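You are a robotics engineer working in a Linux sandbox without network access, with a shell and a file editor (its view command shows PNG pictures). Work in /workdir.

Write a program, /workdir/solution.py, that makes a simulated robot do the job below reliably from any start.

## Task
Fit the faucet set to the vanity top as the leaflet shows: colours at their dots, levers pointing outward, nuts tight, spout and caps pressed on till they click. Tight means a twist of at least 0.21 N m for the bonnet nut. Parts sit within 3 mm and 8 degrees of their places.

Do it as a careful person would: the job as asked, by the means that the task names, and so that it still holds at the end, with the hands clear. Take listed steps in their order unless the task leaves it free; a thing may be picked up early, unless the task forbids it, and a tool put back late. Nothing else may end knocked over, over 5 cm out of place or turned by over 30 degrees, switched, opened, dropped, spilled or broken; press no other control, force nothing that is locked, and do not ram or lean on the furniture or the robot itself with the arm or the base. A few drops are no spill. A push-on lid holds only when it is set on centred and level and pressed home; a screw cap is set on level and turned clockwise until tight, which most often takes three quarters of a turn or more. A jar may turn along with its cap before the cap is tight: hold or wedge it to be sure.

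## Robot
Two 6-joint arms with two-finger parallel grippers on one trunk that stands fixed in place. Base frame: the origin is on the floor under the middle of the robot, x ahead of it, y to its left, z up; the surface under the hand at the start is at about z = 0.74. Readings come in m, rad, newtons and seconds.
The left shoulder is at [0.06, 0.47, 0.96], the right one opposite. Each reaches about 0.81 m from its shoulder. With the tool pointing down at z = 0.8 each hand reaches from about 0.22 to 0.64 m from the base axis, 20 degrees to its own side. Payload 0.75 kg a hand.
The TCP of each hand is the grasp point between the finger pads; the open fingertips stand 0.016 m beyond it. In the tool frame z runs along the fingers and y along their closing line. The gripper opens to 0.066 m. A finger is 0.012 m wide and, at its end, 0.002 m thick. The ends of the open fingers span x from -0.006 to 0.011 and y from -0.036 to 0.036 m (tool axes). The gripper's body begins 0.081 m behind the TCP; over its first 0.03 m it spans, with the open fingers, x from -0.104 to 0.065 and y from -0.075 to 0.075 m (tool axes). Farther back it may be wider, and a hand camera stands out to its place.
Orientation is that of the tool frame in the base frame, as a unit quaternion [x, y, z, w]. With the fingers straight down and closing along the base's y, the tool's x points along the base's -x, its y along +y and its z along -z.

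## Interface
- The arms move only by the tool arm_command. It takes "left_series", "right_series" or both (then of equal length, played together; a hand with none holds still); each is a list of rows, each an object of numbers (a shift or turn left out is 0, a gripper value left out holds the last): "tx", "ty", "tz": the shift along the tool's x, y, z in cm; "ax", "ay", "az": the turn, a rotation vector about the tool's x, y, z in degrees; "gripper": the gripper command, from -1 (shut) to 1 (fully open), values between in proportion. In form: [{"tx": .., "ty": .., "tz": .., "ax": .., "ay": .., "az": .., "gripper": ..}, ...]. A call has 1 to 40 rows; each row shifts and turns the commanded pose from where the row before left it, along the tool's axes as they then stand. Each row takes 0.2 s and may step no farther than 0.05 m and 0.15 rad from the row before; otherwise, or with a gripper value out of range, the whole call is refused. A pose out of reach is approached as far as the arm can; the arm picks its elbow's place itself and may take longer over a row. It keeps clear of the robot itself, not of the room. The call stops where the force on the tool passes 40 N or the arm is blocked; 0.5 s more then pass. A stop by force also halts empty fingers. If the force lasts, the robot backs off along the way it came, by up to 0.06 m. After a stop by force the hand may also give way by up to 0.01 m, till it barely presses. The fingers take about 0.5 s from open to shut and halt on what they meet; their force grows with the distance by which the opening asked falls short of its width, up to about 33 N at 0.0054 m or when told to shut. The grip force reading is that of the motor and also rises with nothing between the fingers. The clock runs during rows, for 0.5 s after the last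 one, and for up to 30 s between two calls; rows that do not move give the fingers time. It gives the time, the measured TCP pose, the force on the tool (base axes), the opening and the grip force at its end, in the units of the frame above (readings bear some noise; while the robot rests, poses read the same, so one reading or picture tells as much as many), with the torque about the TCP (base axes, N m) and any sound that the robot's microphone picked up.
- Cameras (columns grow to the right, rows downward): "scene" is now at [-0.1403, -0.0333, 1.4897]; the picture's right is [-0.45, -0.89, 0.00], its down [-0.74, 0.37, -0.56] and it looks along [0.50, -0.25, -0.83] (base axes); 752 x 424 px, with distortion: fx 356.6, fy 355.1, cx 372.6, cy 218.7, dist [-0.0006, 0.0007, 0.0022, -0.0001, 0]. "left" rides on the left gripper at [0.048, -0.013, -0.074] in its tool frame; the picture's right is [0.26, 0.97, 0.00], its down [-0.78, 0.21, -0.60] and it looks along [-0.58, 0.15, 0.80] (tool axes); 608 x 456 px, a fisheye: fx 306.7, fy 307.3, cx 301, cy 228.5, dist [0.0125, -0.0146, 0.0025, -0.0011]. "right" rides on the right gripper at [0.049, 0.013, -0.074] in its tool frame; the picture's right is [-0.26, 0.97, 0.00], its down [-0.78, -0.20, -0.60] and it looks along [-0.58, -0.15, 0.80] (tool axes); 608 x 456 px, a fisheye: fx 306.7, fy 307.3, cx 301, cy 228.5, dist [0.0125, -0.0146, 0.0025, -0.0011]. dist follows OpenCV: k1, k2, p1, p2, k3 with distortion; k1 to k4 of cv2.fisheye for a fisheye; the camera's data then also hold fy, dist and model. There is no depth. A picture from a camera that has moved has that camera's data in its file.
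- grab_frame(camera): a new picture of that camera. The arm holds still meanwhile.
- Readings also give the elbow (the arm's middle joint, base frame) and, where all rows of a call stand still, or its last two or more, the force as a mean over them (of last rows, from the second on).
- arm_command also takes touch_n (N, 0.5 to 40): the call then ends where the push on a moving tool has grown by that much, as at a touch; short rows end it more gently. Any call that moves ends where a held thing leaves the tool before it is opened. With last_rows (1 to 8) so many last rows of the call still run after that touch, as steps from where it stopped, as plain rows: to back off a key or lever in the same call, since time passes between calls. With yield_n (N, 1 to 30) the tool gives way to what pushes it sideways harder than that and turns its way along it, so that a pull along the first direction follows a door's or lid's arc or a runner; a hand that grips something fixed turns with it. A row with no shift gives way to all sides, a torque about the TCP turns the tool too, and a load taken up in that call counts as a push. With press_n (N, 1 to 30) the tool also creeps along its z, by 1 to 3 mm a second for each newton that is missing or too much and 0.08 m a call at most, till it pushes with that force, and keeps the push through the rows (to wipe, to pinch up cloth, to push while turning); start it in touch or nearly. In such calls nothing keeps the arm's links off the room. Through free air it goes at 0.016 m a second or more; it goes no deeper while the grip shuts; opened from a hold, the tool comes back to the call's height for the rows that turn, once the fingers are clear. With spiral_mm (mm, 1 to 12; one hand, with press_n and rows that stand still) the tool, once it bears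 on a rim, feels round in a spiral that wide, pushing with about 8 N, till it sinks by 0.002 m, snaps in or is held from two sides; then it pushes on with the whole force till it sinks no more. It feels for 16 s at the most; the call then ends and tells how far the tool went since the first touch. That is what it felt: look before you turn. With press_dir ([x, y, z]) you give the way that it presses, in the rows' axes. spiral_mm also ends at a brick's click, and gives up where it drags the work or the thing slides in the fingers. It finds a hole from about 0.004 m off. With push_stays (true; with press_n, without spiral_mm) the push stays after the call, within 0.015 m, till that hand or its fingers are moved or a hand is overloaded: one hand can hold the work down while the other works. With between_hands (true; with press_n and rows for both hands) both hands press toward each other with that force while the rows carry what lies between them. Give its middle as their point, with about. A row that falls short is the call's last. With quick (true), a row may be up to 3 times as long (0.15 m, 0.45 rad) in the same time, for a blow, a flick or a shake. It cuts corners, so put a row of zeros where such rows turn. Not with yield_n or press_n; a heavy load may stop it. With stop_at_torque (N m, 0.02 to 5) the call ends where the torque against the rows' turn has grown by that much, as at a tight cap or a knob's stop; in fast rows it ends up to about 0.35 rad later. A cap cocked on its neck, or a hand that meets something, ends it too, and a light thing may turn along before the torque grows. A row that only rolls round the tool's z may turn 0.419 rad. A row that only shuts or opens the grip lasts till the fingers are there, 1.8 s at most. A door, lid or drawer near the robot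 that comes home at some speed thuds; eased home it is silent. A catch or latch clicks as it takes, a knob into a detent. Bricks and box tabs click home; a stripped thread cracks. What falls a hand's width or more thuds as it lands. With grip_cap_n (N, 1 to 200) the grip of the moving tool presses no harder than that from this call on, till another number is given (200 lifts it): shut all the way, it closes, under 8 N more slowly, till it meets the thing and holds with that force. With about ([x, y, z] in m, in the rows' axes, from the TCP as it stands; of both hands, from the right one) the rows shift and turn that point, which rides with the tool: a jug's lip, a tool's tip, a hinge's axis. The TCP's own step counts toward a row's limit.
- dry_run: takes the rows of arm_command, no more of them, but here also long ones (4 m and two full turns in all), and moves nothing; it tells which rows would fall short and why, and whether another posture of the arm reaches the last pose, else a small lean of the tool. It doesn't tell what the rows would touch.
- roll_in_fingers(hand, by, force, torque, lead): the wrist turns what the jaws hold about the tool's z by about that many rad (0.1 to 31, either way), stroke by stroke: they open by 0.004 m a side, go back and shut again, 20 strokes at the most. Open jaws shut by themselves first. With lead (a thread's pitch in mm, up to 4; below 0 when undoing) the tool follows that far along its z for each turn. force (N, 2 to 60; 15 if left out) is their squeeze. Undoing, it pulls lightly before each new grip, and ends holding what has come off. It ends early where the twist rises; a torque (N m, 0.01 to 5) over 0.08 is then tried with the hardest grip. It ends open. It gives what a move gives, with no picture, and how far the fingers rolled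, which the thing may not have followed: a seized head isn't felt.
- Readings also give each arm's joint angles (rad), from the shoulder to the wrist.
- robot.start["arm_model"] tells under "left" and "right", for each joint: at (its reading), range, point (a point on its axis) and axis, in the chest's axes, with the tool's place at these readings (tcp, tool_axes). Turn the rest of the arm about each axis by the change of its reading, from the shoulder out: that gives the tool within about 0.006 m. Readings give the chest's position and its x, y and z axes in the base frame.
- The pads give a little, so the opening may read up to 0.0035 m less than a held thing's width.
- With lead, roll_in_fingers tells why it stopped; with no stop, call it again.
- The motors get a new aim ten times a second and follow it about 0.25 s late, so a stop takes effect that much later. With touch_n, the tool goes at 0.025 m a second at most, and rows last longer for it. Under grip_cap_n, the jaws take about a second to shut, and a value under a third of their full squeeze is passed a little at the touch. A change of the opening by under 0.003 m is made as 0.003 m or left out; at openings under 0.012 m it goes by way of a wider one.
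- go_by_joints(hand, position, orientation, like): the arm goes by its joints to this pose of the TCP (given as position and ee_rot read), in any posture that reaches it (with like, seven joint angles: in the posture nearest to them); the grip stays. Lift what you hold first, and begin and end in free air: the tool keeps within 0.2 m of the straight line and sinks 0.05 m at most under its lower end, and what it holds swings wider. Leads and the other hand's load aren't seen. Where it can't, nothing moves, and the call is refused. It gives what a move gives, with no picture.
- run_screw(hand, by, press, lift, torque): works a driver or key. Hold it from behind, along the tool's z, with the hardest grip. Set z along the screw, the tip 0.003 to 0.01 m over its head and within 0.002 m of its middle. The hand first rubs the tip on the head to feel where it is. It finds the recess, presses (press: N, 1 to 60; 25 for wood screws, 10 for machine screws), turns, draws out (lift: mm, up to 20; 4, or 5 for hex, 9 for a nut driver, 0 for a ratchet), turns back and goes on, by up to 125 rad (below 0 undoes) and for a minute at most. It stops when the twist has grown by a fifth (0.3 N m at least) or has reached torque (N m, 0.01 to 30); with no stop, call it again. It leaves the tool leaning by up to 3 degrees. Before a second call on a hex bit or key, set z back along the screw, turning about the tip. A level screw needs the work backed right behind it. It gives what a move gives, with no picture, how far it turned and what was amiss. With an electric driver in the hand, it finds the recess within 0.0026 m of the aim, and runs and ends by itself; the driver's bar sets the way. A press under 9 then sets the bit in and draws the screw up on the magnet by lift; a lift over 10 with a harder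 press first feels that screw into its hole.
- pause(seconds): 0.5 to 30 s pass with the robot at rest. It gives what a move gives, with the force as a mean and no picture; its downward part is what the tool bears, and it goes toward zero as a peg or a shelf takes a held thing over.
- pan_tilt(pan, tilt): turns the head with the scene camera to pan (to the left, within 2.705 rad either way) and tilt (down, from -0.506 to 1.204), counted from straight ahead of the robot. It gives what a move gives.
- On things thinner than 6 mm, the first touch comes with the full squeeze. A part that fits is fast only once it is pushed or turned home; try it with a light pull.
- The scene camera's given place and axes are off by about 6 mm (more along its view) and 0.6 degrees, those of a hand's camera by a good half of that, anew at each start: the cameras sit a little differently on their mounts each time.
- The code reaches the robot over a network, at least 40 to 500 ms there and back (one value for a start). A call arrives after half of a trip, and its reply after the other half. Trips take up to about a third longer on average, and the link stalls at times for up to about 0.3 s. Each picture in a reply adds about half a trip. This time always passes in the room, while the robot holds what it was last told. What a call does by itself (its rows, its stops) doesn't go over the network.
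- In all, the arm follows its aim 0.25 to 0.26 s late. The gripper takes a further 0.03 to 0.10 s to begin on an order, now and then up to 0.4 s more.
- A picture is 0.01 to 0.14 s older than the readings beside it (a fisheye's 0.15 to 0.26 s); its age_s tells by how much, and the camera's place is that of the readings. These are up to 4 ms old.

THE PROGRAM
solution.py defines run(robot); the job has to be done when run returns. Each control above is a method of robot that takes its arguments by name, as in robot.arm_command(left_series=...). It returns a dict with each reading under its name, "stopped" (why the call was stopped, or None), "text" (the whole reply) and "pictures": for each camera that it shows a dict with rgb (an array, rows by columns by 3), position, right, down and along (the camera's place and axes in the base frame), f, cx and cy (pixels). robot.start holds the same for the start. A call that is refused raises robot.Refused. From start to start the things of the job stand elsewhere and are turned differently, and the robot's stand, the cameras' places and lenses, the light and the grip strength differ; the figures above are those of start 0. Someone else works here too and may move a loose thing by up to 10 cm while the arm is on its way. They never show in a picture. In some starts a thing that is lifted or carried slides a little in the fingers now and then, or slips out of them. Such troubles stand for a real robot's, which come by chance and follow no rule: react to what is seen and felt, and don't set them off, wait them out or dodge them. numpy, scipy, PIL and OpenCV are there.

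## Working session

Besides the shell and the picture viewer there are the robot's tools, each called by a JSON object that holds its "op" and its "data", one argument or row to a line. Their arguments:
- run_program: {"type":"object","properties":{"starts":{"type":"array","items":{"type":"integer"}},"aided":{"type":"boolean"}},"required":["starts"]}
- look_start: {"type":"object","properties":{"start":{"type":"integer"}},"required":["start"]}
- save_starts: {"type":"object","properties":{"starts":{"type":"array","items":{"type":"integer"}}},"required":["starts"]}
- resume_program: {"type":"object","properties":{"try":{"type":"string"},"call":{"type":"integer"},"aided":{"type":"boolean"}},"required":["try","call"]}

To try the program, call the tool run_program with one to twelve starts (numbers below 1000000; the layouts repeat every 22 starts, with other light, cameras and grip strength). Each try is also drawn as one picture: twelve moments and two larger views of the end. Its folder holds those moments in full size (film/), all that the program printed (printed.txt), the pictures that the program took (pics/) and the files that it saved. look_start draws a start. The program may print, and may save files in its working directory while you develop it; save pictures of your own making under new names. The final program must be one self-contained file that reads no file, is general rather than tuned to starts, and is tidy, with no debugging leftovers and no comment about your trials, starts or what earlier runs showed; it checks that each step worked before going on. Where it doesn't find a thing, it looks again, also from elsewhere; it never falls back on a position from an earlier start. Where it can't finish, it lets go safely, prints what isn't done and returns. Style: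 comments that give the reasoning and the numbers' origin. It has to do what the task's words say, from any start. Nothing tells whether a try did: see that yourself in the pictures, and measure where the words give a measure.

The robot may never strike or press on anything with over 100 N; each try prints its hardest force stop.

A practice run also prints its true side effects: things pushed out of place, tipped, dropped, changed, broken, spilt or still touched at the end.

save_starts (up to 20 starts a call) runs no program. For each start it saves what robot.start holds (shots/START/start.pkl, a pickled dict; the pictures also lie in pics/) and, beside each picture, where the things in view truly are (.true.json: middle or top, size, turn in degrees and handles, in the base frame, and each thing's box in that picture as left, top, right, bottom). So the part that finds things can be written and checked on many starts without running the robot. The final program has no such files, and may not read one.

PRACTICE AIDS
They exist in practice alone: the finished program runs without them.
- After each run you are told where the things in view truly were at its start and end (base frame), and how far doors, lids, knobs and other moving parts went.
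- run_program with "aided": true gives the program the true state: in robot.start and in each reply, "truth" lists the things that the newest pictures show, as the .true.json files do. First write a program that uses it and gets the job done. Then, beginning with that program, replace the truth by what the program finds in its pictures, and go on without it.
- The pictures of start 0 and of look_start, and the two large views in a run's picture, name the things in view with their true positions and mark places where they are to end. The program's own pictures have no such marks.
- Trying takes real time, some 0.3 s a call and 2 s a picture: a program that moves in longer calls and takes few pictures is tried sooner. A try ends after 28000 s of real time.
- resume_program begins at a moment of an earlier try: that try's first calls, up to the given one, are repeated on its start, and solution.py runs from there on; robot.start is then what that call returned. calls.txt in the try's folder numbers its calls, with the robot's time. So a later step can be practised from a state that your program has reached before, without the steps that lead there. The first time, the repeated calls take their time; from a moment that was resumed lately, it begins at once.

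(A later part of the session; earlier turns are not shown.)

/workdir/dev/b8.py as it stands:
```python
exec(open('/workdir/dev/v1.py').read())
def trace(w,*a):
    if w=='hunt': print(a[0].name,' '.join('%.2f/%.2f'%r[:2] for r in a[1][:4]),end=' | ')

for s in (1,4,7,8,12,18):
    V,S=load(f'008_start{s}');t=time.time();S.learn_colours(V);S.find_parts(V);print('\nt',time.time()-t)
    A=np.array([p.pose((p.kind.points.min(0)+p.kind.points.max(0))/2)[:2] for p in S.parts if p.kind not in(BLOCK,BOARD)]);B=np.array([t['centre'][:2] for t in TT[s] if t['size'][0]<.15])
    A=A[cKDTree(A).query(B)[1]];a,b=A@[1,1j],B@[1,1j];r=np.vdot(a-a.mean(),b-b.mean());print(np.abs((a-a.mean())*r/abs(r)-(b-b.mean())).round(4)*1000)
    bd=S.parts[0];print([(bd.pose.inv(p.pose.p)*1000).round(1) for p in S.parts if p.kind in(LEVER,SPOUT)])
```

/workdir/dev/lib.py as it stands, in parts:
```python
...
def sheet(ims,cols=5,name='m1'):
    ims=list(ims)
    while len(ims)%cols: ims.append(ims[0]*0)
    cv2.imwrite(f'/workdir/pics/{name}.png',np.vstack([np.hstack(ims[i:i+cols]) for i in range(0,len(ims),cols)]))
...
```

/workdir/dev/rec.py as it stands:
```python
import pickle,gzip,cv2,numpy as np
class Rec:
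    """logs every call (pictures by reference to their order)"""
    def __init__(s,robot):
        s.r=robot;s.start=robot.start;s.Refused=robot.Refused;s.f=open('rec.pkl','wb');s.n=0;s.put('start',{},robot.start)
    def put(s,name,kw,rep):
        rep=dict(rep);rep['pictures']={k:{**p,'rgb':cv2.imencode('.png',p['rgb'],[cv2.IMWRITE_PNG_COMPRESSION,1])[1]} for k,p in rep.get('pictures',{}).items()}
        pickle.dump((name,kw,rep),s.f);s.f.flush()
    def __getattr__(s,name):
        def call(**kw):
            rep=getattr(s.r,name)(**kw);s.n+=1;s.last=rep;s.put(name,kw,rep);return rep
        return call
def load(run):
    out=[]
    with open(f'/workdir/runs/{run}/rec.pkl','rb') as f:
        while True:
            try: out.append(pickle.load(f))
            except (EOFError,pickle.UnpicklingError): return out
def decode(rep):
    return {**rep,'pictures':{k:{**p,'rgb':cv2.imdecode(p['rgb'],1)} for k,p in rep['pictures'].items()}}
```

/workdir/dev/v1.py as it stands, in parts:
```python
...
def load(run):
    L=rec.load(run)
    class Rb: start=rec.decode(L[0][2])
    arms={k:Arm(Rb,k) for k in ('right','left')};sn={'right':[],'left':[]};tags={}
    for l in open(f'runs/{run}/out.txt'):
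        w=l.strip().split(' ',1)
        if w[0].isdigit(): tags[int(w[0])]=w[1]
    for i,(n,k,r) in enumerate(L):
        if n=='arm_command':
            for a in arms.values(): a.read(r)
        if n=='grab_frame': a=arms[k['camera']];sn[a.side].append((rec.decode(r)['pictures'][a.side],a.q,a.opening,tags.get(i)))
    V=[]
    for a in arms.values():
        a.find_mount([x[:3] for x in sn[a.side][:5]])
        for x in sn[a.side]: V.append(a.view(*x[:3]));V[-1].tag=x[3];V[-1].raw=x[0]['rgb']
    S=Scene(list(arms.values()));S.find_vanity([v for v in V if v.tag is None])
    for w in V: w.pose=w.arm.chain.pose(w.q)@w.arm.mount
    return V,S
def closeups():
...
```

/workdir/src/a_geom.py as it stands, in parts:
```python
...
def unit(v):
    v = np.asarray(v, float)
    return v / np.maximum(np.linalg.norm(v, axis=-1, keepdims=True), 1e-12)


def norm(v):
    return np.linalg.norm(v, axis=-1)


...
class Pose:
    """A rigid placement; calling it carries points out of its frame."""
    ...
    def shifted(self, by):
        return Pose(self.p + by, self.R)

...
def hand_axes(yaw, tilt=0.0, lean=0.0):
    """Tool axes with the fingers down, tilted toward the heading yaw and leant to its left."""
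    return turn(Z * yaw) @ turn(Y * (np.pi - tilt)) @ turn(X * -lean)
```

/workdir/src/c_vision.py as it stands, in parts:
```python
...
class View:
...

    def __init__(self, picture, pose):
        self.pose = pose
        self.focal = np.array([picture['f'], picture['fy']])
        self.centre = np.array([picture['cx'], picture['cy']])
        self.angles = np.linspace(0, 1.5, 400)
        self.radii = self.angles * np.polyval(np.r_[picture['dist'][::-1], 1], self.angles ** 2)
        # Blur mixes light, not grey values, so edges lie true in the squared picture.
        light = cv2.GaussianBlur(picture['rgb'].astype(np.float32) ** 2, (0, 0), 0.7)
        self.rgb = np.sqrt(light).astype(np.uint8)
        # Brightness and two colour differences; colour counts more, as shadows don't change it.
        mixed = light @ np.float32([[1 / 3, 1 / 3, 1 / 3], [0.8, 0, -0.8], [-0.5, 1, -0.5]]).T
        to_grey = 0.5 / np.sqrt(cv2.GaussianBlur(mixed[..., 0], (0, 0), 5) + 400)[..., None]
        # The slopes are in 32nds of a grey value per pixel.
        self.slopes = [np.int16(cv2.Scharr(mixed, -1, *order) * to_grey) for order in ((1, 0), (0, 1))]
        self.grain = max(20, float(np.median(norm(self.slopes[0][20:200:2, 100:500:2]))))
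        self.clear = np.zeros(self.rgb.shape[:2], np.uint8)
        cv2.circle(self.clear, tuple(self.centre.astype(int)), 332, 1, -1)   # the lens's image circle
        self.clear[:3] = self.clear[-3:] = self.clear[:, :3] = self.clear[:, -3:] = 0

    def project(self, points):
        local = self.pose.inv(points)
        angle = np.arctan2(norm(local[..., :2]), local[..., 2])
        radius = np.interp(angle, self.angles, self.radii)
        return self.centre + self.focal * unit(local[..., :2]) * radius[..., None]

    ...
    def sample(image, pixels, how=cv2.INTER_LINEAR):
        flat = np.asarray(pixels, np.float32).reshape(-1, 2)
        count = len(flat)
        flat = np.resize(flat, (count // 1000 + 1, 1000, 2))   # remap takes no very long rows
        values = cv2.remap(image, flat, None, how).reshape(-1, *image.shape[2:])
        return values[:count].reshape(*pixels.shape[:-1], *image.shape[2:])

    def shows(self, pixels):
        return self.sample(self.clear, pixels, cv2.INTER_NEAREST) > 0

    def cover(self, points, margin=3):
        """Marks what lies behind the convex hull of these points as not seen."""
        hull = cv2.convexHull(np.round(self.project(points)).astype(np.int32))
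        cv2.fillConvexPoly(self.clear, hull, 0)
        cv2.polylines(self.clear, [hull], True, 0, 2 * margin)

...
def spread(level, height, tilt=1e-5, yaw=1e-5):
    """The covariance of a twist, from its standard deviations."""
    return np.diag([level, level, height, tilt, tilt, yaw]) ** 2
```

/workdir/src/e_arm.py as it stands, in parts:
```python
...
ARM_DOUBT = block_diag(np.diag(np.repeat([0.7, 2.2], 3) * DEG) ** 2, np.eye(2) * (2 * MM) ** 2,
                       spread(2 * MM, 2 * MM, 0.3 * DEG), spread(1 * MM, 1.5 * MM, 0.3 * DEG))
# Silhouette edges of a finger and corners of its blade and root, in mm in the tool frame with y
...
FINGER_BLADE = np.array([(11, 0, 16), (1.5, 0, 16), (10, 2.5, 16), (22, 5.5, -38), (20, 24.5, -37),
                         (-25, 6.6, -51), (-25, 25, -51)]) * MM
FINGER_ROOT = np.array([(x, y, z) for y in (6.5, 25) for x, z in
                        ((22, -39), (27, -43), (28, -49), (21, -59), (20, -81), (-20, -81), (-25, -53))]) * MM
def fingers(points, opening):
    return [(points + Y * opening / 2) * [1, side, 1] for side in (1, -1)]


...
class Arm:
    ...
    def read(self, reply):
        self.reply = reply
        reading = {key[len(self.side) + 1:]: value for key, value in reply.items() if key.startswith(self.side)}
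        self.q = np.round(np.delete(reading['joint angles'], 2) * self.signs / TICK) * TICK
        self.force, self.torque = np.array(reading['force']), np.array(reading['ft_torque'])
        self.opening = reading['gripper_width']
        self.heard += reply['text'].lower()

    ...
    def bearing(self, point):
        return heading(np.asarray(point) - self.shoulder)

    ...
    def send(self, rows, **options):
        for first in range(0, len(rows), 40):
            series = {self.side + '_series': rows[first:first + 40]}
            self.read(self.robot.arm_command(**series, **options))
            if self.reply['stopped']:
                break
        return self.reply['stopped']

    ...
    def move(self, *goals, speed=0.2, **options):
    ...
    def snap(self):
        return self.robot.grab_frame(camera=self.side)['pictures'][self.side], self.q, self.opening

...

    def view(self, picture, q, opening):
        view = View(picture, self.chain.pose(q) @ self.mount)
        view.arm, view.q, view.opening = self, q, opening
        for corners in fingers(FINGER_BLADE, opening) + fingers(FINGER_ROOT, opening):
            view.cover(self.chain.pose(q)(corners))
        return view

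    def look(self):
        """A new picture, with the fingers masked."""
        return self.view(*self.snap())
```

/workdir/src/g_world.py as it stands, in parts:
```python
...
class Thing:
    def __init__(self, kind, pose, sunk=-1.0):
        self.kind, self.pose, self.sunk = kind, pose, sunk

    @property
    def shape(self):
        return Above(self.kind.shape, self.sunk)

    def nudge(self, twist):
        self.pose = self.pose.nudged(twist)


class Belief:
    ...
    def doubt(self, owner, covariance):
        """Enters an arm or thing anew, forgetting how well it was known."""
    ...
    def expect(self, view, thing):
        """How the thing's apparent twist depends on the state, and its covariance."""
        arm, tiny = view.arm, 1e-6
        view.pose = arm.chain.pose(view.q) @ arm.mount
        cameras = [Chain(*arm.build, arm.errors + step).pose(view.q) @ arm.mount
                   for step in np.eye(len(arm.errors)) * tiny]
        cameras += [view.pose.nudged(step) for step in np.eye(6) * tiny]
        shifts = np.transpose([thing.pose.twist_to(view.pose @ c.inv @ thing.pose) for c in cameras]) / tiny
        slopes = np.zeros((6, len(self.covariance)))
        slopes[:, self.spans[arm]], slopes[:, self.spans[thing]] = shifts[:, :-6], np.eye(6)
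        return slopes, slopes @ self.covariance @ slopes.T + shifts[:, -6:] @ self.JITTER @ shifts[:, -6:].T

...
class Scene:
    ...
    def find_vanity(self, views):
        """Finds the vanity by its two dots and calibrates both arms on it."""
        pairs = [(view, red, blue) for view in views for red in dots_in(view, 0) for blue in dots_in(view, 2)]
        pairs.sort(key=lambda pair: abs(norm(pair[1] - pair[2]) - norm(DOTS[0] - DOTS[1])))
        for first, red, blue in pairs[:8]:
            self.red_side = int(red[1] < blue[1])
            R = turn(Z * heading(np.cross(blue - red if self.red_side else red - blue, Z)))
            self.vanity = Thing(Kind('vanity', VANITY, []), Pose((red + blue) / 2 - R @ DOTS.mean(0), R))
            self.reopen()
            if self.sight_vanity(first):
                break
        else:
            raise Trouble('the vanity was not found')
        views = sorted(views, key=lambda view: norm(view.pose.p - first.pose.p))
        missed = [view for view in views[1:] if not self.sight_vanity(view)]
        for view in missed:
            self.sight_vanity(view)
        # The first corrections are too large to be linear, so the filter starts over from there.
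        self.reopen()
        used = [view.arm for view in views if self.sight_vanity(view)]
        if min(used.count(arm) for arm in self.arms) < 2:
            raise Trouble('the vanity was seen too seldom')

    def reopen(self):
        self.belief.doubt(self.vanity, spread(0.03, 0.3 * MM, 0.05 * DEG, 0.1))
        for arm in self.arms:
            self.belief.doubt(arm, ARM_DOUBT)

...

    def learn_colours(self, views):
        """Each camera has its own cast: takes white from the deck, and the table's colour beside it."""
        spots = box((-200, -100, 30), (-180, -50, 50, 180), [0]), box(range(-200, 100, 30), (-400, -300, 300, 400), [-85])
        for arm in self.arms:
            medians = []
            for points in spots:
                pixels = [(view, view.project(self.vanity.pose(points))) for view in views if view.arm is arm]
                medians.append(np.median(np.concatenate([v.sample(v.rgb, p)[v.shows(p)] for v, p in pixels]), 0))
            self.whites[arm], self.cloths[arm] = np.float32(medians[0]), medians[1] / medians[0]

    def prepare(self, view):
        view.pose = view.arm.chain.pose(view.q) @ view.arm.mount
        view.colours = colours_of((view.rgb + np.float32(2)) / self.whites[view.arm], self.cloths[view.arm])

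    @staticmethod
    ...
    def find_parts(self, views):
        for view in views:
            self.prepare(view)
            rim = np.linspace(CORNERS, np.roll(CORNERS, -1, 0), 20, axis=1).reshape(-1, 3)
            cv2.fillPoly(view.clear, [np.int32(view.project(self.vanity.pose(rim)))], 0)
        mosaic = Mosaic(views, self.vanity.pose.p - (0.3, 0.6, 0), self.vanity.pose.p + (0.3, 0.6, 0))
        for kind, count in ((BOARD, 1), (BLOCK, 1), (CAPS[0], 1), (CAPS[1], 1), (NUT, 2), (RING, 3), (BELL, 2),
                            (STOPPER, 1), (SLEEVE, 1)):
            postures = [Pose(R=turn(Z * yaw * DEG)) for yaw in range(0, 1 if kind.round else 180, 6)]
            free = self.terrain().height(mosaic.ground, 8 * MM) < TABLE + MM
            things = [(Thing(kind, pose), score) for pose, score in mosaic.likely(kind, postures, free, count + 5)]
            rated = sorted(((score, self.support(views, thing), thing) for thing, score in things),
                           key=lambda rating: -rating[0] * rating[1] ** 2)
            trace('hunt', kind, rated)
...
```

View /workdir/pics/m1.png

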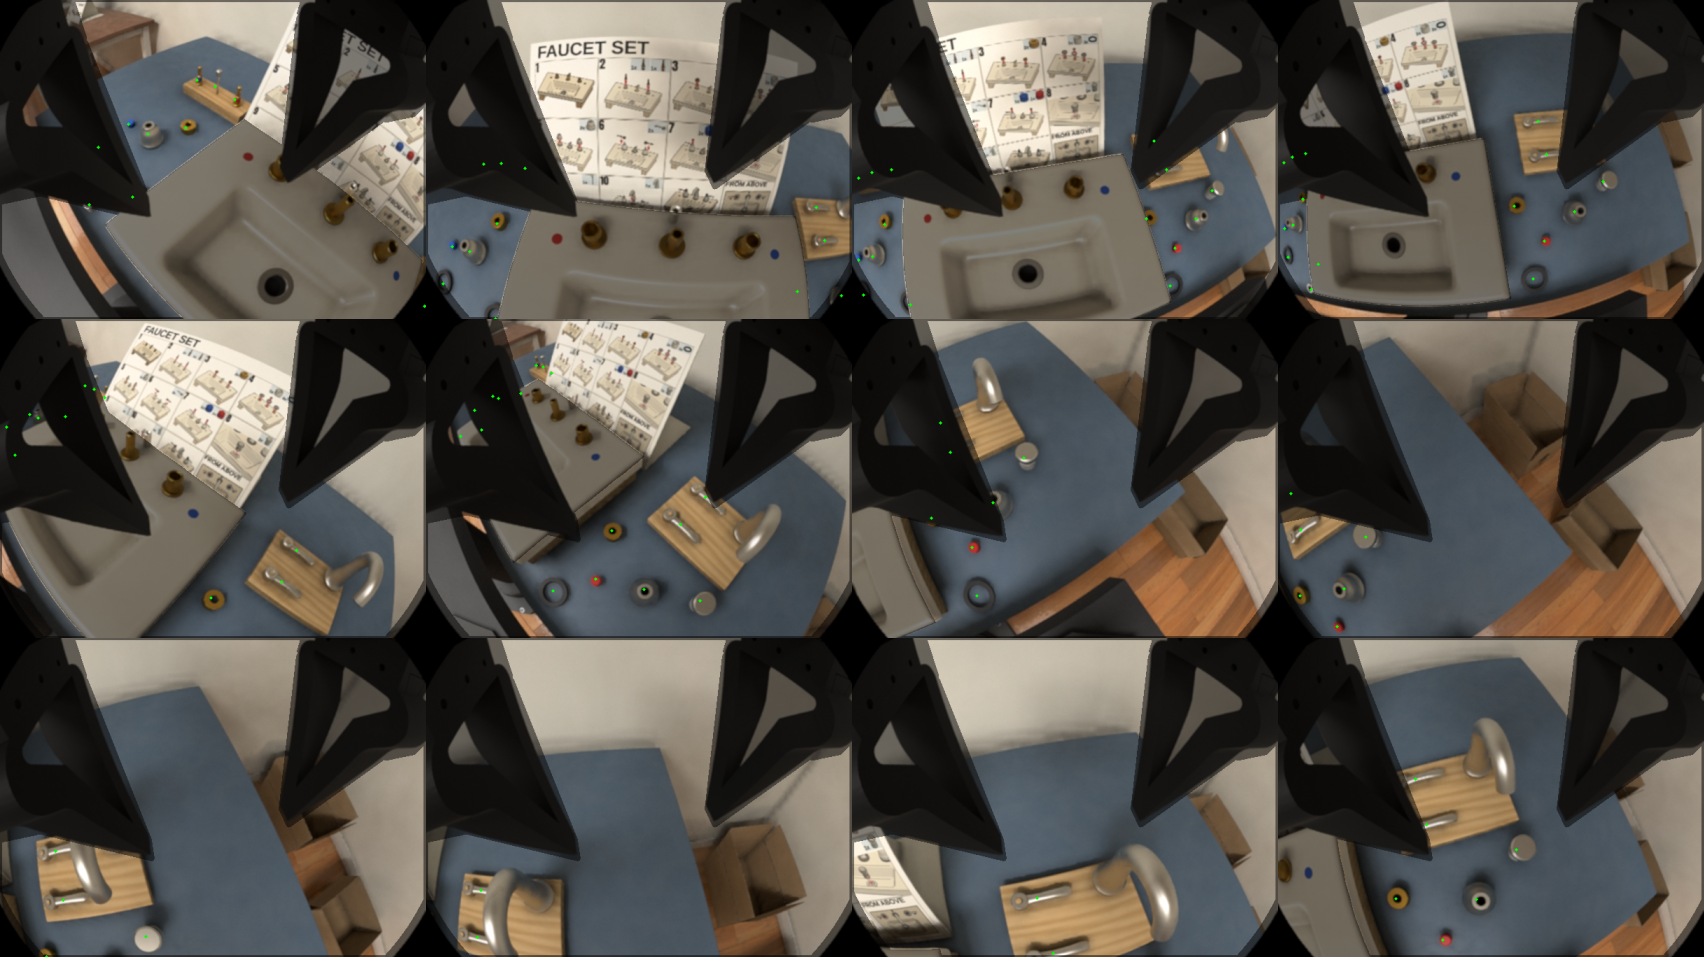

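```bash
cd /workdir && python3 - <<'EOF'
s=open('src/e_arm.py').read()
s=s.replace("spread(2 * MM, 2 * MM, 0.3 * DEG), spread(1","spread(6 * MM, 2 * MM, 0.3 * DEG), spread(1")
a=s.index("    def view(self, picture");b=s.index("    def look(self)")
s=s[:a]+s[b:]
s=s.replace('''        """A new picture, with the fingers masked."""
        return self.view(*self.snap())''','''        return HandView(self, *self.snap())


class HandView(View):
    """A picture with the fingers masked, whose pose keeps up with the arm's calibration."""

    def __init__(self, arm, picture, q, opening):
        super().__init__(picture)
        self.arm, self.q, self.opening, self.chain = arm, q, opening, None
        for corners in fingers(FINGER_BLADE, opening) + fingers(FINGER_ROOT, opening):
            self.cover(self.hand(corners))

    @property
    def hand(self):
        return self.arm.chain.pose(self.q)

    @property
    def pose(self):
        if self.chain is not self.arm.chain:
            self.chain, self.camera = self.arm.chain, self.hand @ self.arm.mount
        return self.camera''')
open('src/e_arm.py','w').write(s)
s=open('src/c_vision.py').read()
s=s.replace('''    def __init__(self, picture, pose):
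        self.pose = pose
''','''    def __init__(self, picture, camera=None):
        self.camera = camera
''').replace('''    def project(self, points):''','''    @property
    def pose(self):
        return self.camera

    def project(self, points):''')
open('src/c_vision.py','w').write(s)
s=open('src/g_world.py').read()
s=s.replace("        view.pose = arm.chain.pose(view.q) @ arm.mount\n","").replace("        view.pose = view.arm.chain.pose(view.q) @ view.arm.mount\n","")
s=s.replace("            self.reopen()\n","            self.reopen(spread(0.03, 1e-6, yaw=0.1))\n").replace("        self.reopen()\n","        # From now on the vanity stays put: all other poses are relative to it.\n        self.reopen(spread(1e-6, 1e-6))\n")
s=s.replace("""    def reopen(self):
        self.belief.doubt(self.vanity, spread(0.03, 0.3 * MM, 0.05 * DEG, 0.1))""","""    def reopen(self, vanity_doubt):
        self.belief.doubt(self.vanity, vanity_doubt)""")
open('src/g_world.py','w').write(s)
s=open('dev/v1.py').read()
s=s.replace("a.view(*x[:3])","HandView(a,*x[:3])").replace("    for w in V: w.pose=w.arm.chain.pose(w.q)@w.arm.mount\n","")
open('dev/v1.py','w').write(s)
s=open('dev/b8.py').read()
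s=s.replace("for s in (1,","""    if w=='sight': SS.append('%s%d:%.2f,%.1f'%(a[1].kind.name.split()[-1][:3],V.index(a[0]),a[2].score,norm(a[2].pose.p-a[1].pose.p)*1000))
for s in (1,""").replace("t=time.time();","SS=[];t=time.time();").replace("a[1][:4]","a[1][:4 if a[0] in (RING,) else 3 if a[0] in (NUT,BELL) else 2]")
s+="    if s in (7,12): print(*SS)\n"
open('dev/b8.py','w').write(s)
EOF
python3 dev/b8.py
```

```text
peg board 0.89/0.84 0.66/0.61 | drilled block 0.81/0.96 0.78/0.67 | red cap 0.31/0.62 | blue cap 0.88/0.65 | bonnet nut 0.85/0.86 0.61/0.82 0.28/0.22 | base ring 0.69/0.80 0.68/0.78 0.46/0.14 0.47/0.12 | handle bell 0.86/0.75 0.52/0.68 0.50/0.28 | drain stopper 0.53/0.69 0.36/0.34 | seal sleeve 0.67/0.82 0.27/0.23 | 
t 6.039498567581177
[  3.7   2.9  11.6   3.   13.7  11.5   3.7 101.9   2.7   3.8   3.1  15.5   4.2  15.3  12.1   1.5]
[array([70.1, 39. , 17.9]), array([ 70.2, -41.3,  17.9]), array([-62.5, -44.4,  18.7])]
peg board 0.79/0.82 0.71/0.74 | drilled block 0.89/0.96 0.48/0.82 | red cap 0.84/0.70 | blue cap 0.89/0.67 | bonnet nut 0.81/0.85 0.86/0.82 0.38/0.16 | base ring 0.80/0.76 0.88/0.69 0.67/0.61 0.56/0.16 | handle bell 0.90/0.76 0.86/0.74 0.63/0.19 | drain stopper 0.90/0.69 0.75/0.26 | seal sleeve 0.86/0.82 0.42/0.27 | 
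t 5.60645866394043
[0.9 1.1 1.7 1.8 0.9 1.8 1.  1.3 0.6 0.6 1.4 2.  0.9 1.7 0.8 1.8]
[array([70.3, 39.6, 17.9]), array([ 70.3, -40.4,  18. ]), array([-59.7, -45.4,  18.1])]
peg board 0.85/0.84 0.62/0.54 | drilled block 0.81/0.95 0.50/0.69 | red cap  | blue cap 0.72/0.68 | bonnet nut 0.76/0.88 0.37/0.82 0.37/0.29 | base ring 0.87/0.74 0.63/0.76 0.53/0.14 0.51/0.13 | handle bell 0.81/0.75 0.56/0.32 0.67/0.26 | drain stopper 0.51/0.71 0.68/0.28 | seal sleeve 0.72/0.83 0.48/0.23 | 
t 6.035480976104736
[  9.3   5.1  34.8   5.5  81.1  34.4  12.4 122.2   7.9  12.6   7.3  40.3   4.6  69.   31.7   5.1]
[array([70.4, 39.4, 18. ]), array([ 70.3, -40.6,  18. ]), array([-60. , -40.1,  18.4])]
boa5:0.75,1.7 boa10:0.86,1.3 boa4:0.83,0.3 blo14:0.94,8.5 blo15:0.94,1.0 blo16:0.95,1.3 cap13:0.64,2.9 cap15:0.68,0.3 cap12:0.66,0.3 nut14:0.94,1.1 nut16:0.82,0.7 nut15:0.82,0.6 nut11:0.79,3.9 nut4:0.81,0.4 nut5:0.85,0.3 rin17:0.75,1.6 rin16:0.73,0.8 rin12:0.68,0.3 rin12:0.73,2.6 rin17:0.78,1.4 rin13:0.71,0.8 bel16:0.76,1.9 bel13:0.69,0.8 bel15:0.72,0.9 sto8:0.46,4.1 sto11:0.68,1.5 sto5:0.72,0.2 sle12:0.88,0.5 sle17:0.79,0.7 sle3:0.59,0.3 lev4:0.64,0.5 lev8:0.63,0.6 lev5:0.65,0.1 lev10:0.67,0.5 lev8:0.65,0.6 lev9:0.51,0.4 spo10:0.49,0.4 spo9:0.39,0.9 spo11:0.56,0.9 car14:0.56,1.3 car13:0.52,0.3 car18:0.47,0.7 pin14:0.74,0.4 pin13:0.69,0.1 pin12:0.68,0.8 car14:0.58,0.8 car16:0.56,0.7 car13:0.53,0.8
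peg board 0.88/0.82 0.60/0.65 | drilled block 0.78/0.95 0.74/0.86 | red cap 0.69/0.70 | blue cap 0.79/0.62 | bonnet nut 0.74/0.83 0.64/0.80 0.23/0.24 | base ring 0.76/0.74 0.64/0.77 0.67/0.13 0.61/0.10 | handle bell 0.81/0.72 0.50/0.77 0.51/0.29 | drain stopper 0.54/0.74 0.34/0.21 | seal sleeve 0.65/0.84 0.23/0.28 | 
t 6.324185132980347
[0.6 0.5 0.9 0.8 2.  0.8 1.1 1.  0.4 2.8 0.5 1.4 0.6 5.1]
[array([70. , 39.7, 18. ]), array([ 69.7, -39.8,  17.9]), array([-61.1, -42.8,  17.6])]
peg board 0.88/0.77 0.81/0.62 | drilled block 0.65/0.90 0.66/0.83 | red cap  | blue cap 0.74/0.60 | bonnet nut 0.76/0.82 0.31/0.83 | base ring 0.63/0.77 0.63/0.75 0.46/0.16 0.52/0.14 | handle bell 0.81/0.79 0.56/0.18 0.52/0.18 | drain stopper 0.51/0.68 0.46/0.31 | seal sleeve 0.68/0.81 0.26/0.49 | 
t 4.499660968780518
[ 12.4   6.5  23.3  10.4  96.   24.    6.5  92.1   4.    4.5  10.8  28.9   8.5 101.   22.8   3.7]
[array([69.4, 39.7, 18. ]), array([ 69.5, -40.7,  17.9]), array([-60.9, -41.4,  18.2])]
boa8:0.30,4.5 boa10:0.88,6.2 boa7:0.66,0.0 blo14:0.92,5.6 blo16:0.79,1.0 blo1:0.89,0.3 cap15:0.59,6.9 cap16:0.58,1.6 cap13:0.60,1.6 nut15:0.82,3.4 nut1:0.79,0.4 nut0:0.82,0.7 nut7:0.79,5.2 nut11:0.85,0.3 nut6:0.82,0.3 rin17:0.78,0.6 rin0:0.66,1.2 rin19:0.74,0.7 rin0:0.67,1.8 rin18:0.69,1.4 rin17:0.82,0.3 bel15:0.78,0.1 bel16:0.79,0.5 bel1:0.65,0.4 sto8:0.67,6.9 sto7:0.70,1.7 sto10:0.49,0.6 sle17:0.81,0.9 sle0:0.82,0.9 sle18:0.78,0.4 lev10:0.56,0.7 lev8:0.60,0.2 lev11:0.60,0.3 lev10:0.63,0.5 lev9:0.70,0.8 lev11:0.66,0.4 spo8:0.50,2.5 spo9:0.36,2.4 spo10:0.48,1.5 car14:0.47,1.2 car16:0.55,1.0 car1:0.55,0.9 pin1:0.77,0.2 pin14:0.72,1.0 pin16:0.70,0.8 car15:0.71,0.6 car14:0.70,1.3 car1:0.59,0.5
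peg board 0.85/0.82 0.58/0.64 | drilled block 0.77/0.95 0.76/0.62 | red cap  | blue cap 0.71/0.64 | bonnet nut 0.76/0.88 0.38/0.81 0.22/0.24 | base ring 0.72/0.76 0.53/0.79 0.48/0.16 0.47/0.14 | handle bell 0.80/0.79 0.49/0.14 0.49/0.12 | drain stopper 0.53/0.67 0.46/0.35 | seal sleeve 0.65/0.82 0.25/0.48 | 
t 4.682821989059448
[ 6.1 10.6 22.5  7.  92.7 13.7 69.  14.1 15.8  6.8 28.4 10.6 66.6 11.5 21.6]
[array([70.1, 39.9, 18.2]), array([ 69.9, -40. ,  18. ]), array([-61.3, -43.2,  18.2])]
```

```bash
cd /workdir && cat > dev/b9.py <<'EOF'
exec(open('/workdir/dev/v1.py').read())
s=7;V,S=load(f'008_start{s}');S.learn_colours(V);ims=[]
for v in V: S.prepare(v)
xs,ys=np.meshgrid(np.arange(.46,.22,-.001),np.arange(-.36,-.66,-.001),indexing='ij');P=np.stack([xs,ys,xs*0+.749],-1)
for i,v in enumerate(V):
    px=v.project(P);ok=v.shows(px)&(unit(v.pose.p-P)[...,2]>.55)
    if ok.mean()>.1:
        im=(v.sample(v.rgb,px)*ok[...,None])[...,::-1].copy();im[::50]=255;im[:,::50]=255;cv2.putText(im,str(i),(5,20),0,.6,(0,255,0));ims.append(im)
sheet(ims,6)
EOF
python3 dev/b9.py
```

```text
(no output)
```

View /workdir/pics/m1.png

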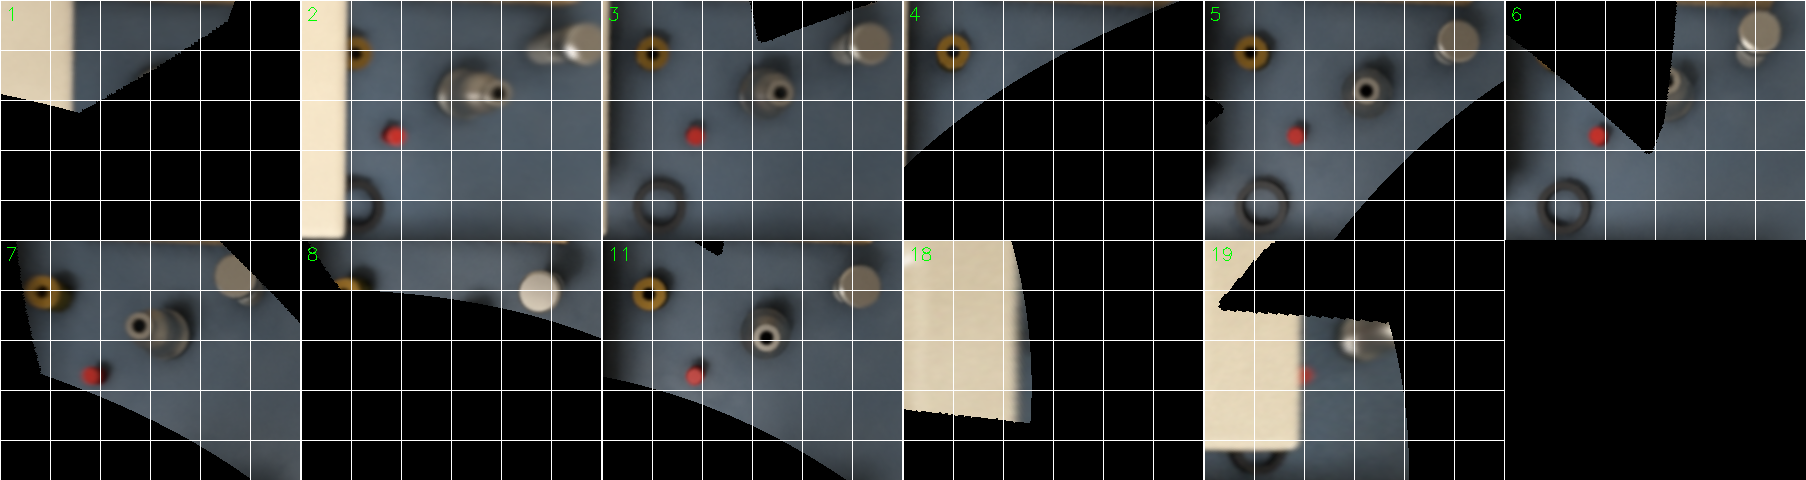

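```bash
cd /workdir && python3 - <<'EOF'
s=open('src/g_world.py').read()
a=s.index("    def learn_colours(");b=s.index("    def prepare(")
s=s[:a]+'''    def learn_colours(self, views):
        """Each camera has its own cast: takes white from the deck, and the table's colour beside it."""
        def median(arm, points):
            pixels = [(view, view.project(self.vanity.pose(points))) for view in views if view.arm is arm]
            return np.median(np.concatenate([v.sample(v.rgb, p)[v.shows(p)] for v, p in pixels]), 0) + 2

        self.whites = {arm: median(arm, box((-200, -100, 30), (-180, -50, 50, 180), [0])) for arm in self.arms}
        rim = self.vanity.pose(np.linspace(CORNERS, np.roll(CORNERS, -1, 0), 20, axis=1).reshape(-1, 3))
        for view in views:
            cv2.fillPoly(view.clear, [np.int32(view.project(rim))], 0)
        beside = box(range(-200, 100, 30), (-450, -380, -310, 310, 380, 450), [-85])
        self.cloths = {arm: median(arm, beside) / self.whites[arm] for arm in self.arms}

'''+s[b:]
s=s.replace("""            rim = np.linspace(CORNERS, np.roll(CORNERS, -1, 0), 20, axis=1).reshape(-1, 3)
            cv2.fillPoly(view.clear, [np.int32(view.project(self.vanity.pose(rim)))], 0)
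""","").replace("(view.rgb + np.float32(2)) / self.whites[view.arm]","np.float32((view.rgb + 2.0) / self.whites[view.arm])")
open('src/g_world.py','w').write(s)
EOF
sed -i 's/in (7,12)/in (1,)/' dev/b8.py; python3 dev/b8.py
```

```text
peg board 0.89/0.81 0.81/0.77 | drilled block 0.80/0.96 0.77/0.76 | red cap 0.50/0.65 | blue cap 0.77/0.65 | bonnet nut 0.77/0.86 0.68/0.82 0.27/0.24 | base ring 0.66/0.80 0.59/0.77 0.47/0.17 0.49/0.16 | handle bell 0.86/0.75 0.63/0.68 0.60/0.27 | drain stopper 0.67/0.70 0.54/0.14 | seal sleeve 0.63/0.82 0.31/0.30 | 
t 6.429091453552246
[ 5.6  6.7  6.7  6.2  9.2  6.4  7.8 98.8  8.4  8.9  6.   9.3  6.2 10.3  7.8  7.3]
[array([70.3, 39.3, 17.9]), array([ 70.2, -40.9,  17.9]), array([-62.4, -44.1,  18.7])]
boa10:0.87,4.4 boa11:0.75,1.0 boa5:0.76,0.5 blo14:0.95,9.6 blo15:0.95,0.8 blo12:0.97,1.4 cap8:0.56,3.2 cap11:0.58,1.7 cap6:0.63,1.3 cap14:0.68,3.7 cap16:0.62,1.0 cap13:0.59,0.5 nut15:0.84,2.5 nut14:0.87,1.1 nut16:0.88,0.3 nut8:0.79,5.7 nut5:0.84,1.0 nut9:0.78,0.9 rin16:0.79,2.3 rin13:0.79,0.1 rin12:0.81,0.5 rin16:0.77,5.7 rin13:0.75,0.6 rin12:0.79,0.5 bel14:0.74,0.9 bel16:0.74,0.5 bel15:0.75,0.8 bel11:0.66,2.2 bel5:0.63,0.9 bel6:0.71,0.4 sto8:0.59,3.4 sto10:0.65,0.8 sto5:0.75,0.5 sle12:0.83,1.0 sle17:0.83,0.2 sle3:0.67,0.4 lev10:0.69,0.7 lev11:0.66,0.5 lev9:0.67,0.4 lev10:0.70,1.2 lev11:0.69,1.5 lev9:0.66,0.5 spo10:0.51,4.1 spo11:0.48,1.9 spo5:0.49,2.0 car14:0.65,1.1 car15:0.60,1.2 car13:0.64,0.5 pin14:0.74,0.7 pin13:0.71,0.6 pin12:0.78,0.5 car14:0.62,1.9 car16:0.62,0.3 car13:0.61,0.4
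peg board 0.79/0.82 0.71/0.74 | drilled block 0.89/0.96 0.49/0.82 | red cap 0.94/0.70 | blue cap 0.90/0.67 | bonnet nut 0.87/0.85 0.85/0.82 0.39/0.19 | base ring 0.80/0.76 0.80/0.69 0.93/0.61 0.62/0.17 | handle bell 0.88/0.76 0.88/0.75 0.64/0.20 | drain stopper 0.92/0.69 0.75/0.22 | seal sleeve 0.86/0.82 0.39/0.28 | 
t 5.9970011711120605
[0.9 1.1 1.7 1.8 1.  1.9 1.  1.3 0.6 0.7 1.5 2.1 0.8 1.7 0.9 1.9]
[array([70.3, 39.6, 17.9]), array([ 70.3, -40.4,  18. ]), array([-59.7, -45.4,  18.1])]
peg board 0.85/0.84 0.62/0.54 | drilled block 0.81/0.95 0.50/0.69 | red cap  | blue cap 0.72/0.67 | bonnet nut 0.77/0.88 0.40/0.82 0.21/0.22 | base ring 0.87/0.74 0.62/0.76 0.53/0.14 0.51/0.13 | handle bell 0.81/0.75 0.57/0.32 0.64/0.26 | drain stopper 0.53/0.70 0.75/0.26 | seal sleeve 0.69/0.83 0.50/0.20 | 
t 6.111414670944214
[  9.3   5.1  34.8   5.6  81.1  34.5  12.4 122.2   7.9  12.6   7.3  40.2   4.6  69.   31.7   5. ]
[array([70.4, 39.4, 18. ]), array([ 70.3, -40.6,  18. ]), array([-60. , -40.2,  18.4])]
peg board 0.88/0.82 0.60/0.65 | drilled block 0.77/0.94 0.73/0.47 | red cap 0.51/0.70 | blue cap 0.79/0.63 | bonnet nut 0.73/0.83 0.38/0.80 0.25/0.26 | base ring 0.77/0.74 0.65/0.77 0.59/0.17 0.49/0.15 | handle bell 0.80/0.72 0.56/0.05 0.51/0.05 | drain stopper 0.50/0.74 0.42/0.33 | seal sleeve 0.62/0.84 0.24/0.51 | 
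t 6.605254650115967
[ 2.8  5.2 12.   2.6 78.8  7.6  8.6  8.8  2.4 15.7  6.2 14.7  4.8  8.1]
[array([70.1, 39.7, 18. ]), array([ 68.9, -39.2,  18.2]), array([-61.1, -42.7,  17.7])]
peg board 0.88/0.77 0.81/0.62 | drilled block 0.70/0.56 0.43/0.67 | red cap 0.39/0.68 0.22/0.32 | blue cap 0.77/0.61 | bonnet nut 0.78/0.82 0.61/0.83 | base ring 0.76/0.75 0.72/0.76 0.61/0.61 0.54/0.13 | handle bell 0.85/0.79 0.68/0.71 0.57/0.25 | drain stopper 0.58/0.68 0.43/0.23 | seal sleeve 0.84/0.81 0.26/0.13 | 
t 5.473647117614746
[41.6  0.9  2.1 18.8  1.   1.8  0.4  1.1  0.7  0.6 18.1  1.4  0.6  1.6  1.1  1.6]
[array([69.3, 39.7, 18. ]), array([ 69.4, -40.7,  17.9]), array([-61. , -41.5,  18.1])]
peg board 0.85/0.82 0.58/0.72 | drilled block 0.69/0.90 0.68/0.51 | red cap  | blue cap 0.24/0.69 | bonnet nut 0.59/0.88 0.28/0.81 0.31/0.21 | base ring 0.41/0.18 0.44/0.16 0.46/0.14 0.41/0.14 | handle bell 0.62/0.79 0.47/0.15 0.47/0.11 | drain stopper 0.49/0.65 0.43/0.23 | seal sleeve 0.47/0.82 0.42/0.38 | 
t 5.033569097518921
[ 7.8 14.9 21.6 12.7 91.4 92.2 70.6 67.1 19.7  9.8 29.8 11.8 64.9 16.9 22. ]
[array([70.1, 39.8, 18.2]), array([ 69.9, -40.1,  18. ]), array([-61.3, -43.2,  18.2])]
```

```bash
cd /workdir && cat > dev/b9.py <<'EOF'
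exec(open('/workdir/dev/v1.py').read())
for s in (7,8,18):
  V,S=load(f'008_start{s}');vp=S.vanity.pose
  def med(v,P):
    px=v.project(vp(P));c=v.sample(v.rgb,px)[v.shows(px)].astype(float)
    if len(c)<5: return '-'
    return '%d %.2f %.2f'%(np.median(c[:,1]),np.median(c[:,0]/c[:,1]),np.median(c[:,2]/c[:,1]))
  W=[med(v,box((-200,-100,-50,30),(-180,-50,50,180),[0])) for v in V];S.learn_colours(V)
  print(s,' | '.join(f'{i}: {w}; '+med(v,box(range(-200,100,20),(-450,-380,-310,-260,260,310,380,450),[-85])) for i,(v,w) in enumerate(zip(V,W))))
EOF
python3 dev/b9.py
```

```text
7 0: 217 1.07 0.88; 105 0.88 1.11 | 1: 214 1.07 0.87; 101 0.89 1.10 | 2: 233 1.07 0.87; 96 0.89 1.10 | 3: 204 1.07 0.87; 87 0.89 1.10 | 4: 217 1.07 0.87; 88 1.09 0.85 | 5: 212 1.07 0.87; 89 0.90 1.09 | 6: -; 92 0.89 1.09 | 7: -; 82 0.89 1.10 | 8: -; 96 1.06 0.92 | 9: -; 136 1.25 0.68 | 10: -; 133 1.24 0.69 | 11: -; 91 0.90 1.09 | 12: -; 104 0.88 1.09 | 13: -; 91 0.88 1.09 | 14: -; 92 0.88 1.09 | 15: 229 1.07 0.86; 104 0.89 1.08 | 16: 199 1.07 0.86; 87 0.89 1.09 | 17: 182 1.10 0.85; 86 0.89 1.09 | 18: 194 1.08 0.85; 80 0.92 1.07 | 19: 208 1.08 0.85; 85 0.89 1.08
8 0: 200 1.09 0.88; 90 0.90 1.12 | 1: 193 1.10 0.87; 90 0.91 1.11 | 2: 176 1.11 0.87; 82 0.90 1.11 | 3: 190 1.10 0.87; 78 0.91 1.10 | 4: 178 1.11 0.86; 95 1.27 0.68 | 5: 190 1.11 0.87; 89 1.26 0.69 | 6: 163 1.10 0.87; 62 0.92 1.09 | 7: -; 71 0.91 1.09 | 8: -; 92 1.11 0.87 | 9: -; 100 1.22 0.74 | 10: -; 92 1.27 0.68 | 11: 191 1.10 0.87; 77 0.92 1.09 | 12: -; 92 0.90 1.13 | 13: -; 94 0.91 1.12 | 14: -; 100 0.91 1.12 | 15: 203 1.10 0.89; 90 0.91 1.12 | 16: -; 98 0.91 1.11 | 17: 211 1.11 0.87; 93 0.90 1.11 | 18: 207 1.10 0.88; 95 0.92 1.11 | 19: 202 1.10 0.87; 94 0.90 1.12
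18 0: 190 1.06 0.92; 91 0.87 1.18 | 1: 181 1.06 0.92; 90 0.87 1.17 | 2: 184 1.06 0.92; 82 0.87 1.17 | 3: 187 1.06 0.92; 77 0.87 1.17 | 4: 170 1.06 0.91; 76 1.23 0.69 | 5: 189 1.06 0.93; 74 0.91 1.11 | 6: 163 1.06 0.91; 65 0.86 1.16 | 7: -; 78 0.87 1.17 | 8: -; 66 0.88 1.16 | 9: -; 100 1.21 0.74 | 10: -; 72 0.88 1.15 | 11: 178 1.06 0.92; 70 0.86 1.17 | 12: -; 132 0.80 1.21 | 13: -; 112 0.80 1.21 | 14: -; 115 0.87 1.12 | 15: 237 0.98 0.97; 113 0.81 1.21 | 16: -; 125 0.81 1.21 | 17: 238 0.98 0.96; 112 0.81 1.21 | 18: 240 0.99 0.96; 117 0.81 1.20 | 19: 241 0.98 0.97; 115 0.80 1.21
```

```bash
cd /workdir && python3 - <<'EOF'
s=open('src/g_world.py').read()
s=s.replace('''        def median(arm, points):
            pixels = [(view, view.project(self.vanity.pose(points))) for view in views if view.arm is arm]
            return np.median(np.concatenate([v.sample(v.rgb, p)[v.shows(p)] for v, p in pixels]), 0) + 2
''','''        def commonest(arm, points):
            pixels = [(view, view.project(self.vanity.pose(points))) for view in views if view.arm is arm]
            samples = np.concatenate([v.sample(v.rgb, p)[v.shows(p)] for v, p in pixels]) + 2.0
            alike = norm(unit(samples)[:, None] - unit(samples)) < 0.025
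            return np.median(samples[alike[alike.sum(1).argmax()]], 0)
''').replace("median(arm,","commonest(arm,").replace("box(range(-200, 100, 30), (-450, -380, -310, 310, 380, 450), [-85])","box(range(-220, 0, 30), (-500, -420, -340, 340, 420, 500), [-85])")
open('src/g_world.py','w').write(s)
EOF
sed -i 's/in (1,)/in ()/' dev/b8.py; python3 dev/b8.py
```

```text
peg board 0.88/0.84 0.66/0.61 | drilled block 0.87/0.96 0.53/0.56 | red cap 0.93/0.63 | blue cap 0.95/0.65 | bonnet nut 0.90/0.86 0.84/0.82 0.38/0.20 | base ring 0.95/0.80 0.93/0.78 0.93/0.70 0.60/0.15 | handle bell 0.92/0.75 0.94/0.68 0.64/0.28 | drain stopper 0.91/0.69 0.45/0.33 | seal sleeve 0.85/0.82 0.42/0.18 | 
t 5.19962215423584
[1.1 0.6 1.5 1.3 1.  1.4 0.7 1.5 1.4 1.  1.1 1.9 0.3 1.4 0.7 1.1]
[array([70.1, 39. , 17.9]), array([ 70.2, -41.3,  17.9]), array([-62.5, -44.4,  18.7])]
peg board 0.78/0.82 0.70/0.74 | drilled block 0.88/0.96 0.45/0.49 | red cap 0.94/0.70 | blue cap 0.95/0.65 | bonnet nut 0.84/0.85 0.89/0.82 0.30/0.19 | base ring 0.95/0.76 0.93/0.69 0.92/0.61 0.62/0.15 | handle bell 0.92/0.76 0.87/0.75 0.63/0.21 | drain stopper 0.91/0.69 0.76/0.26 | seal sleeve 0.86/0.82 0.33/0.28 | 
t 5.004021167755127
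[0.9 1.1 1.7 1.8 1.  1.9 1.  1.3 0.6 0.7 1.5 2.1 0.8 1.7 0.9 2. ]
[array([70.3, 39.6, 17.9]), array([ 70.3, -40.4,  18. ]), array([-59.7, -45.4,  18.1])]
peg board 0.85/0.92 0.62/0.54 | drilled block 0.85/0.95 0.51/0.75 | red cap 0.92/0.59 | blue cap 0.89/0.67 | bonnet nut 0.90/0.88 0.92/0.83 0.24/0.21 | base ring 0.92/0.74 0.87/0.75 0.91/0.62 0.62/0.15 | handle bell 0.92/0.75 0.93/0.75 0.64/0.18 | drain stopper 0.93/0.71 0.75/0.26 | seal sleeve 0.76/0.83 0.46/0.21 | 
t 4.983169794082642
[0.3 0.8 1.  1.3 0.9 1.8 1.5 1.4 0.9 0.2 0.3 1.9 1.  0.8 0.9 1.8]
[array([70.4, 39.5, 18.1]), array([ 70.4, -40.4,  18.1]), array([-60. , -40.1,  18.5])]
peg board 0.88/0.82 0.60/0.65 | drilled block 0.91/0.94 0.43/0.58 | red cap 0.88/0.61 | blue cap 0.97/0.63 | bonnet nut 0.92/0.83 0.93/0.80 0.32/0.27 | base ring 0.95/0.74 0.84/0.77 0.62/0.28 0.56/0.16 | handle bell 0.91/0.77 0.94/0.72 0.60/0.25 | drain stopper 0.91/0.74 0.49/0.21 | seal sleeve 0.78/0.84 0.41/0.24 | 
t 5.874851226806641
[0.5 0.6 0.9 0.9 2.1 0.9 1.3 1.1 0.4 2.7 0.6 1.7 0.5 5.2]
[array([70.1, 39.7, 18. ]), array([ 68.9, -39.2,  18.2]), array([-61.1, -42.8,  17.7])]
peg board 0.88/0.77 0.81/0.62 | drilled block 0.79/0.90 0.80/0.57 | red cap 0.91/0.68 | blue cap 0.96/0.60 | bonnet nut 0.89/0.83 0.89/0.82 0.25/0.20 | base ring 0.96/0.75 0.94/0.75 0.87/0.61 0.58/0.11 | handle bell 0.94/0.79 0.90/0.72 0.63/0.24 | drain stopper 0.89/0.68 0.45/0.22 | seal sleeve 0.86/0.81 0.42/0.22 | 
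t 7.069821357727051
[1.6 0.9 1.7 1.1 0.7 1.4 1.  0.9 1.1 1.1 1.3 1.  0.9 1.3 0.8 2.1]
[array([69.3, 39.7, 18. ]), array([ 69.3, -40.7,  17.9]), array([-60.6, -41.6,  18.3])]
peg board 0.85/0.82 0.59/0.72 | drilled block 0.91/0.95 0.54/0.65 | red cap 0.89/0.76 | blue cap 0.95/0.64 | bonnet nut 0.91/0.88 0.91/0.81 0.21/0.22 | base ring 0.93/0.79 0.94/0.76 0.90/0.73 0.56/0.10 | handle bell 0.94/0.79 0.91/0.73 0.61/0.19 | drain stopper 0.87/0.67 0.48/0.25 | seal sleeve 0.89/0.82 0.30/0.24 | 
t 4.841413259506226
[1.4 1.2 0.5 1.3 1.1 0.8 1.1 1.1 1.6 0.9 2.3 1.2 2.  1.8 4.8]
[array([70.1, 39.8, 18.1]), array([ 69.9, -40. ,  18. ]), array([-61.3, -43.2,  18.2])]
```

```bash
cd /workdir
cat > solution.py <<'EOF'
exec(open('/workdir/dev/lib.py').read())
import rec
def run(robot):
    st=int(os.getcwd().split('start')[-1])
    robot=rec.Rec(robot);sys.stdout=open('out.txt','w',buffering=1)
    R=Arm(robot,'right');g=Pose((.48,-.25,.97),hand_axes(R.bearing((.48,-.25,1)),10*DEG));R.move(g);R.move(g.shifted(-Z*.02));g=R.pose
    def go(tag,moves,n,rest=2):
        out=[]
        for i in range(n):
            rows=[dict(zip(('tx','ty','tz'),(np.array(m)*.1).tolist())) for m in moves]
            R.send(rows+[{'tz':0.}]*rest);out.append(np.r_[g.inv(R.reply['right_position'])*1000,R.force@g.R,(R.q-q0)/TICK])
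        out=np.array(out);print(tag)
        for r in out.T[:6]: print(' '.join('%5.1f'%x for x in r))
        for r in out.T[6:]: print(' '.join('%5d'%round(x) for x in r))
    q0=R.q
    if st==0:
        go('still',[(0,0,0)],8);go('tiny',[(0,0,.01)],16);go('tiny x8',[(0,0,.01)]*8,12);go('y',[(0,.3,0)],20);go('z',[(0,0,.5)],20);go('x',[(.4,0,0)],24)
    else:
        go('updown',[(0,0,-10),(0,0,-10),(0,0,0),(0,0,10),(0,0,10)],14);go('updown slow',[(0,0,-10),(0,0,-10),(0,0,0)]+[(0,0,2)]*10,14)
        go('updown vslow',[(0,0,-10),(0,0,-10),(0,0,0)]+[(0,0,2)]*7+[(0,0,.3)]*20,14)
        print(R.reply['text'])
EOF
```

```text
(no output)
```

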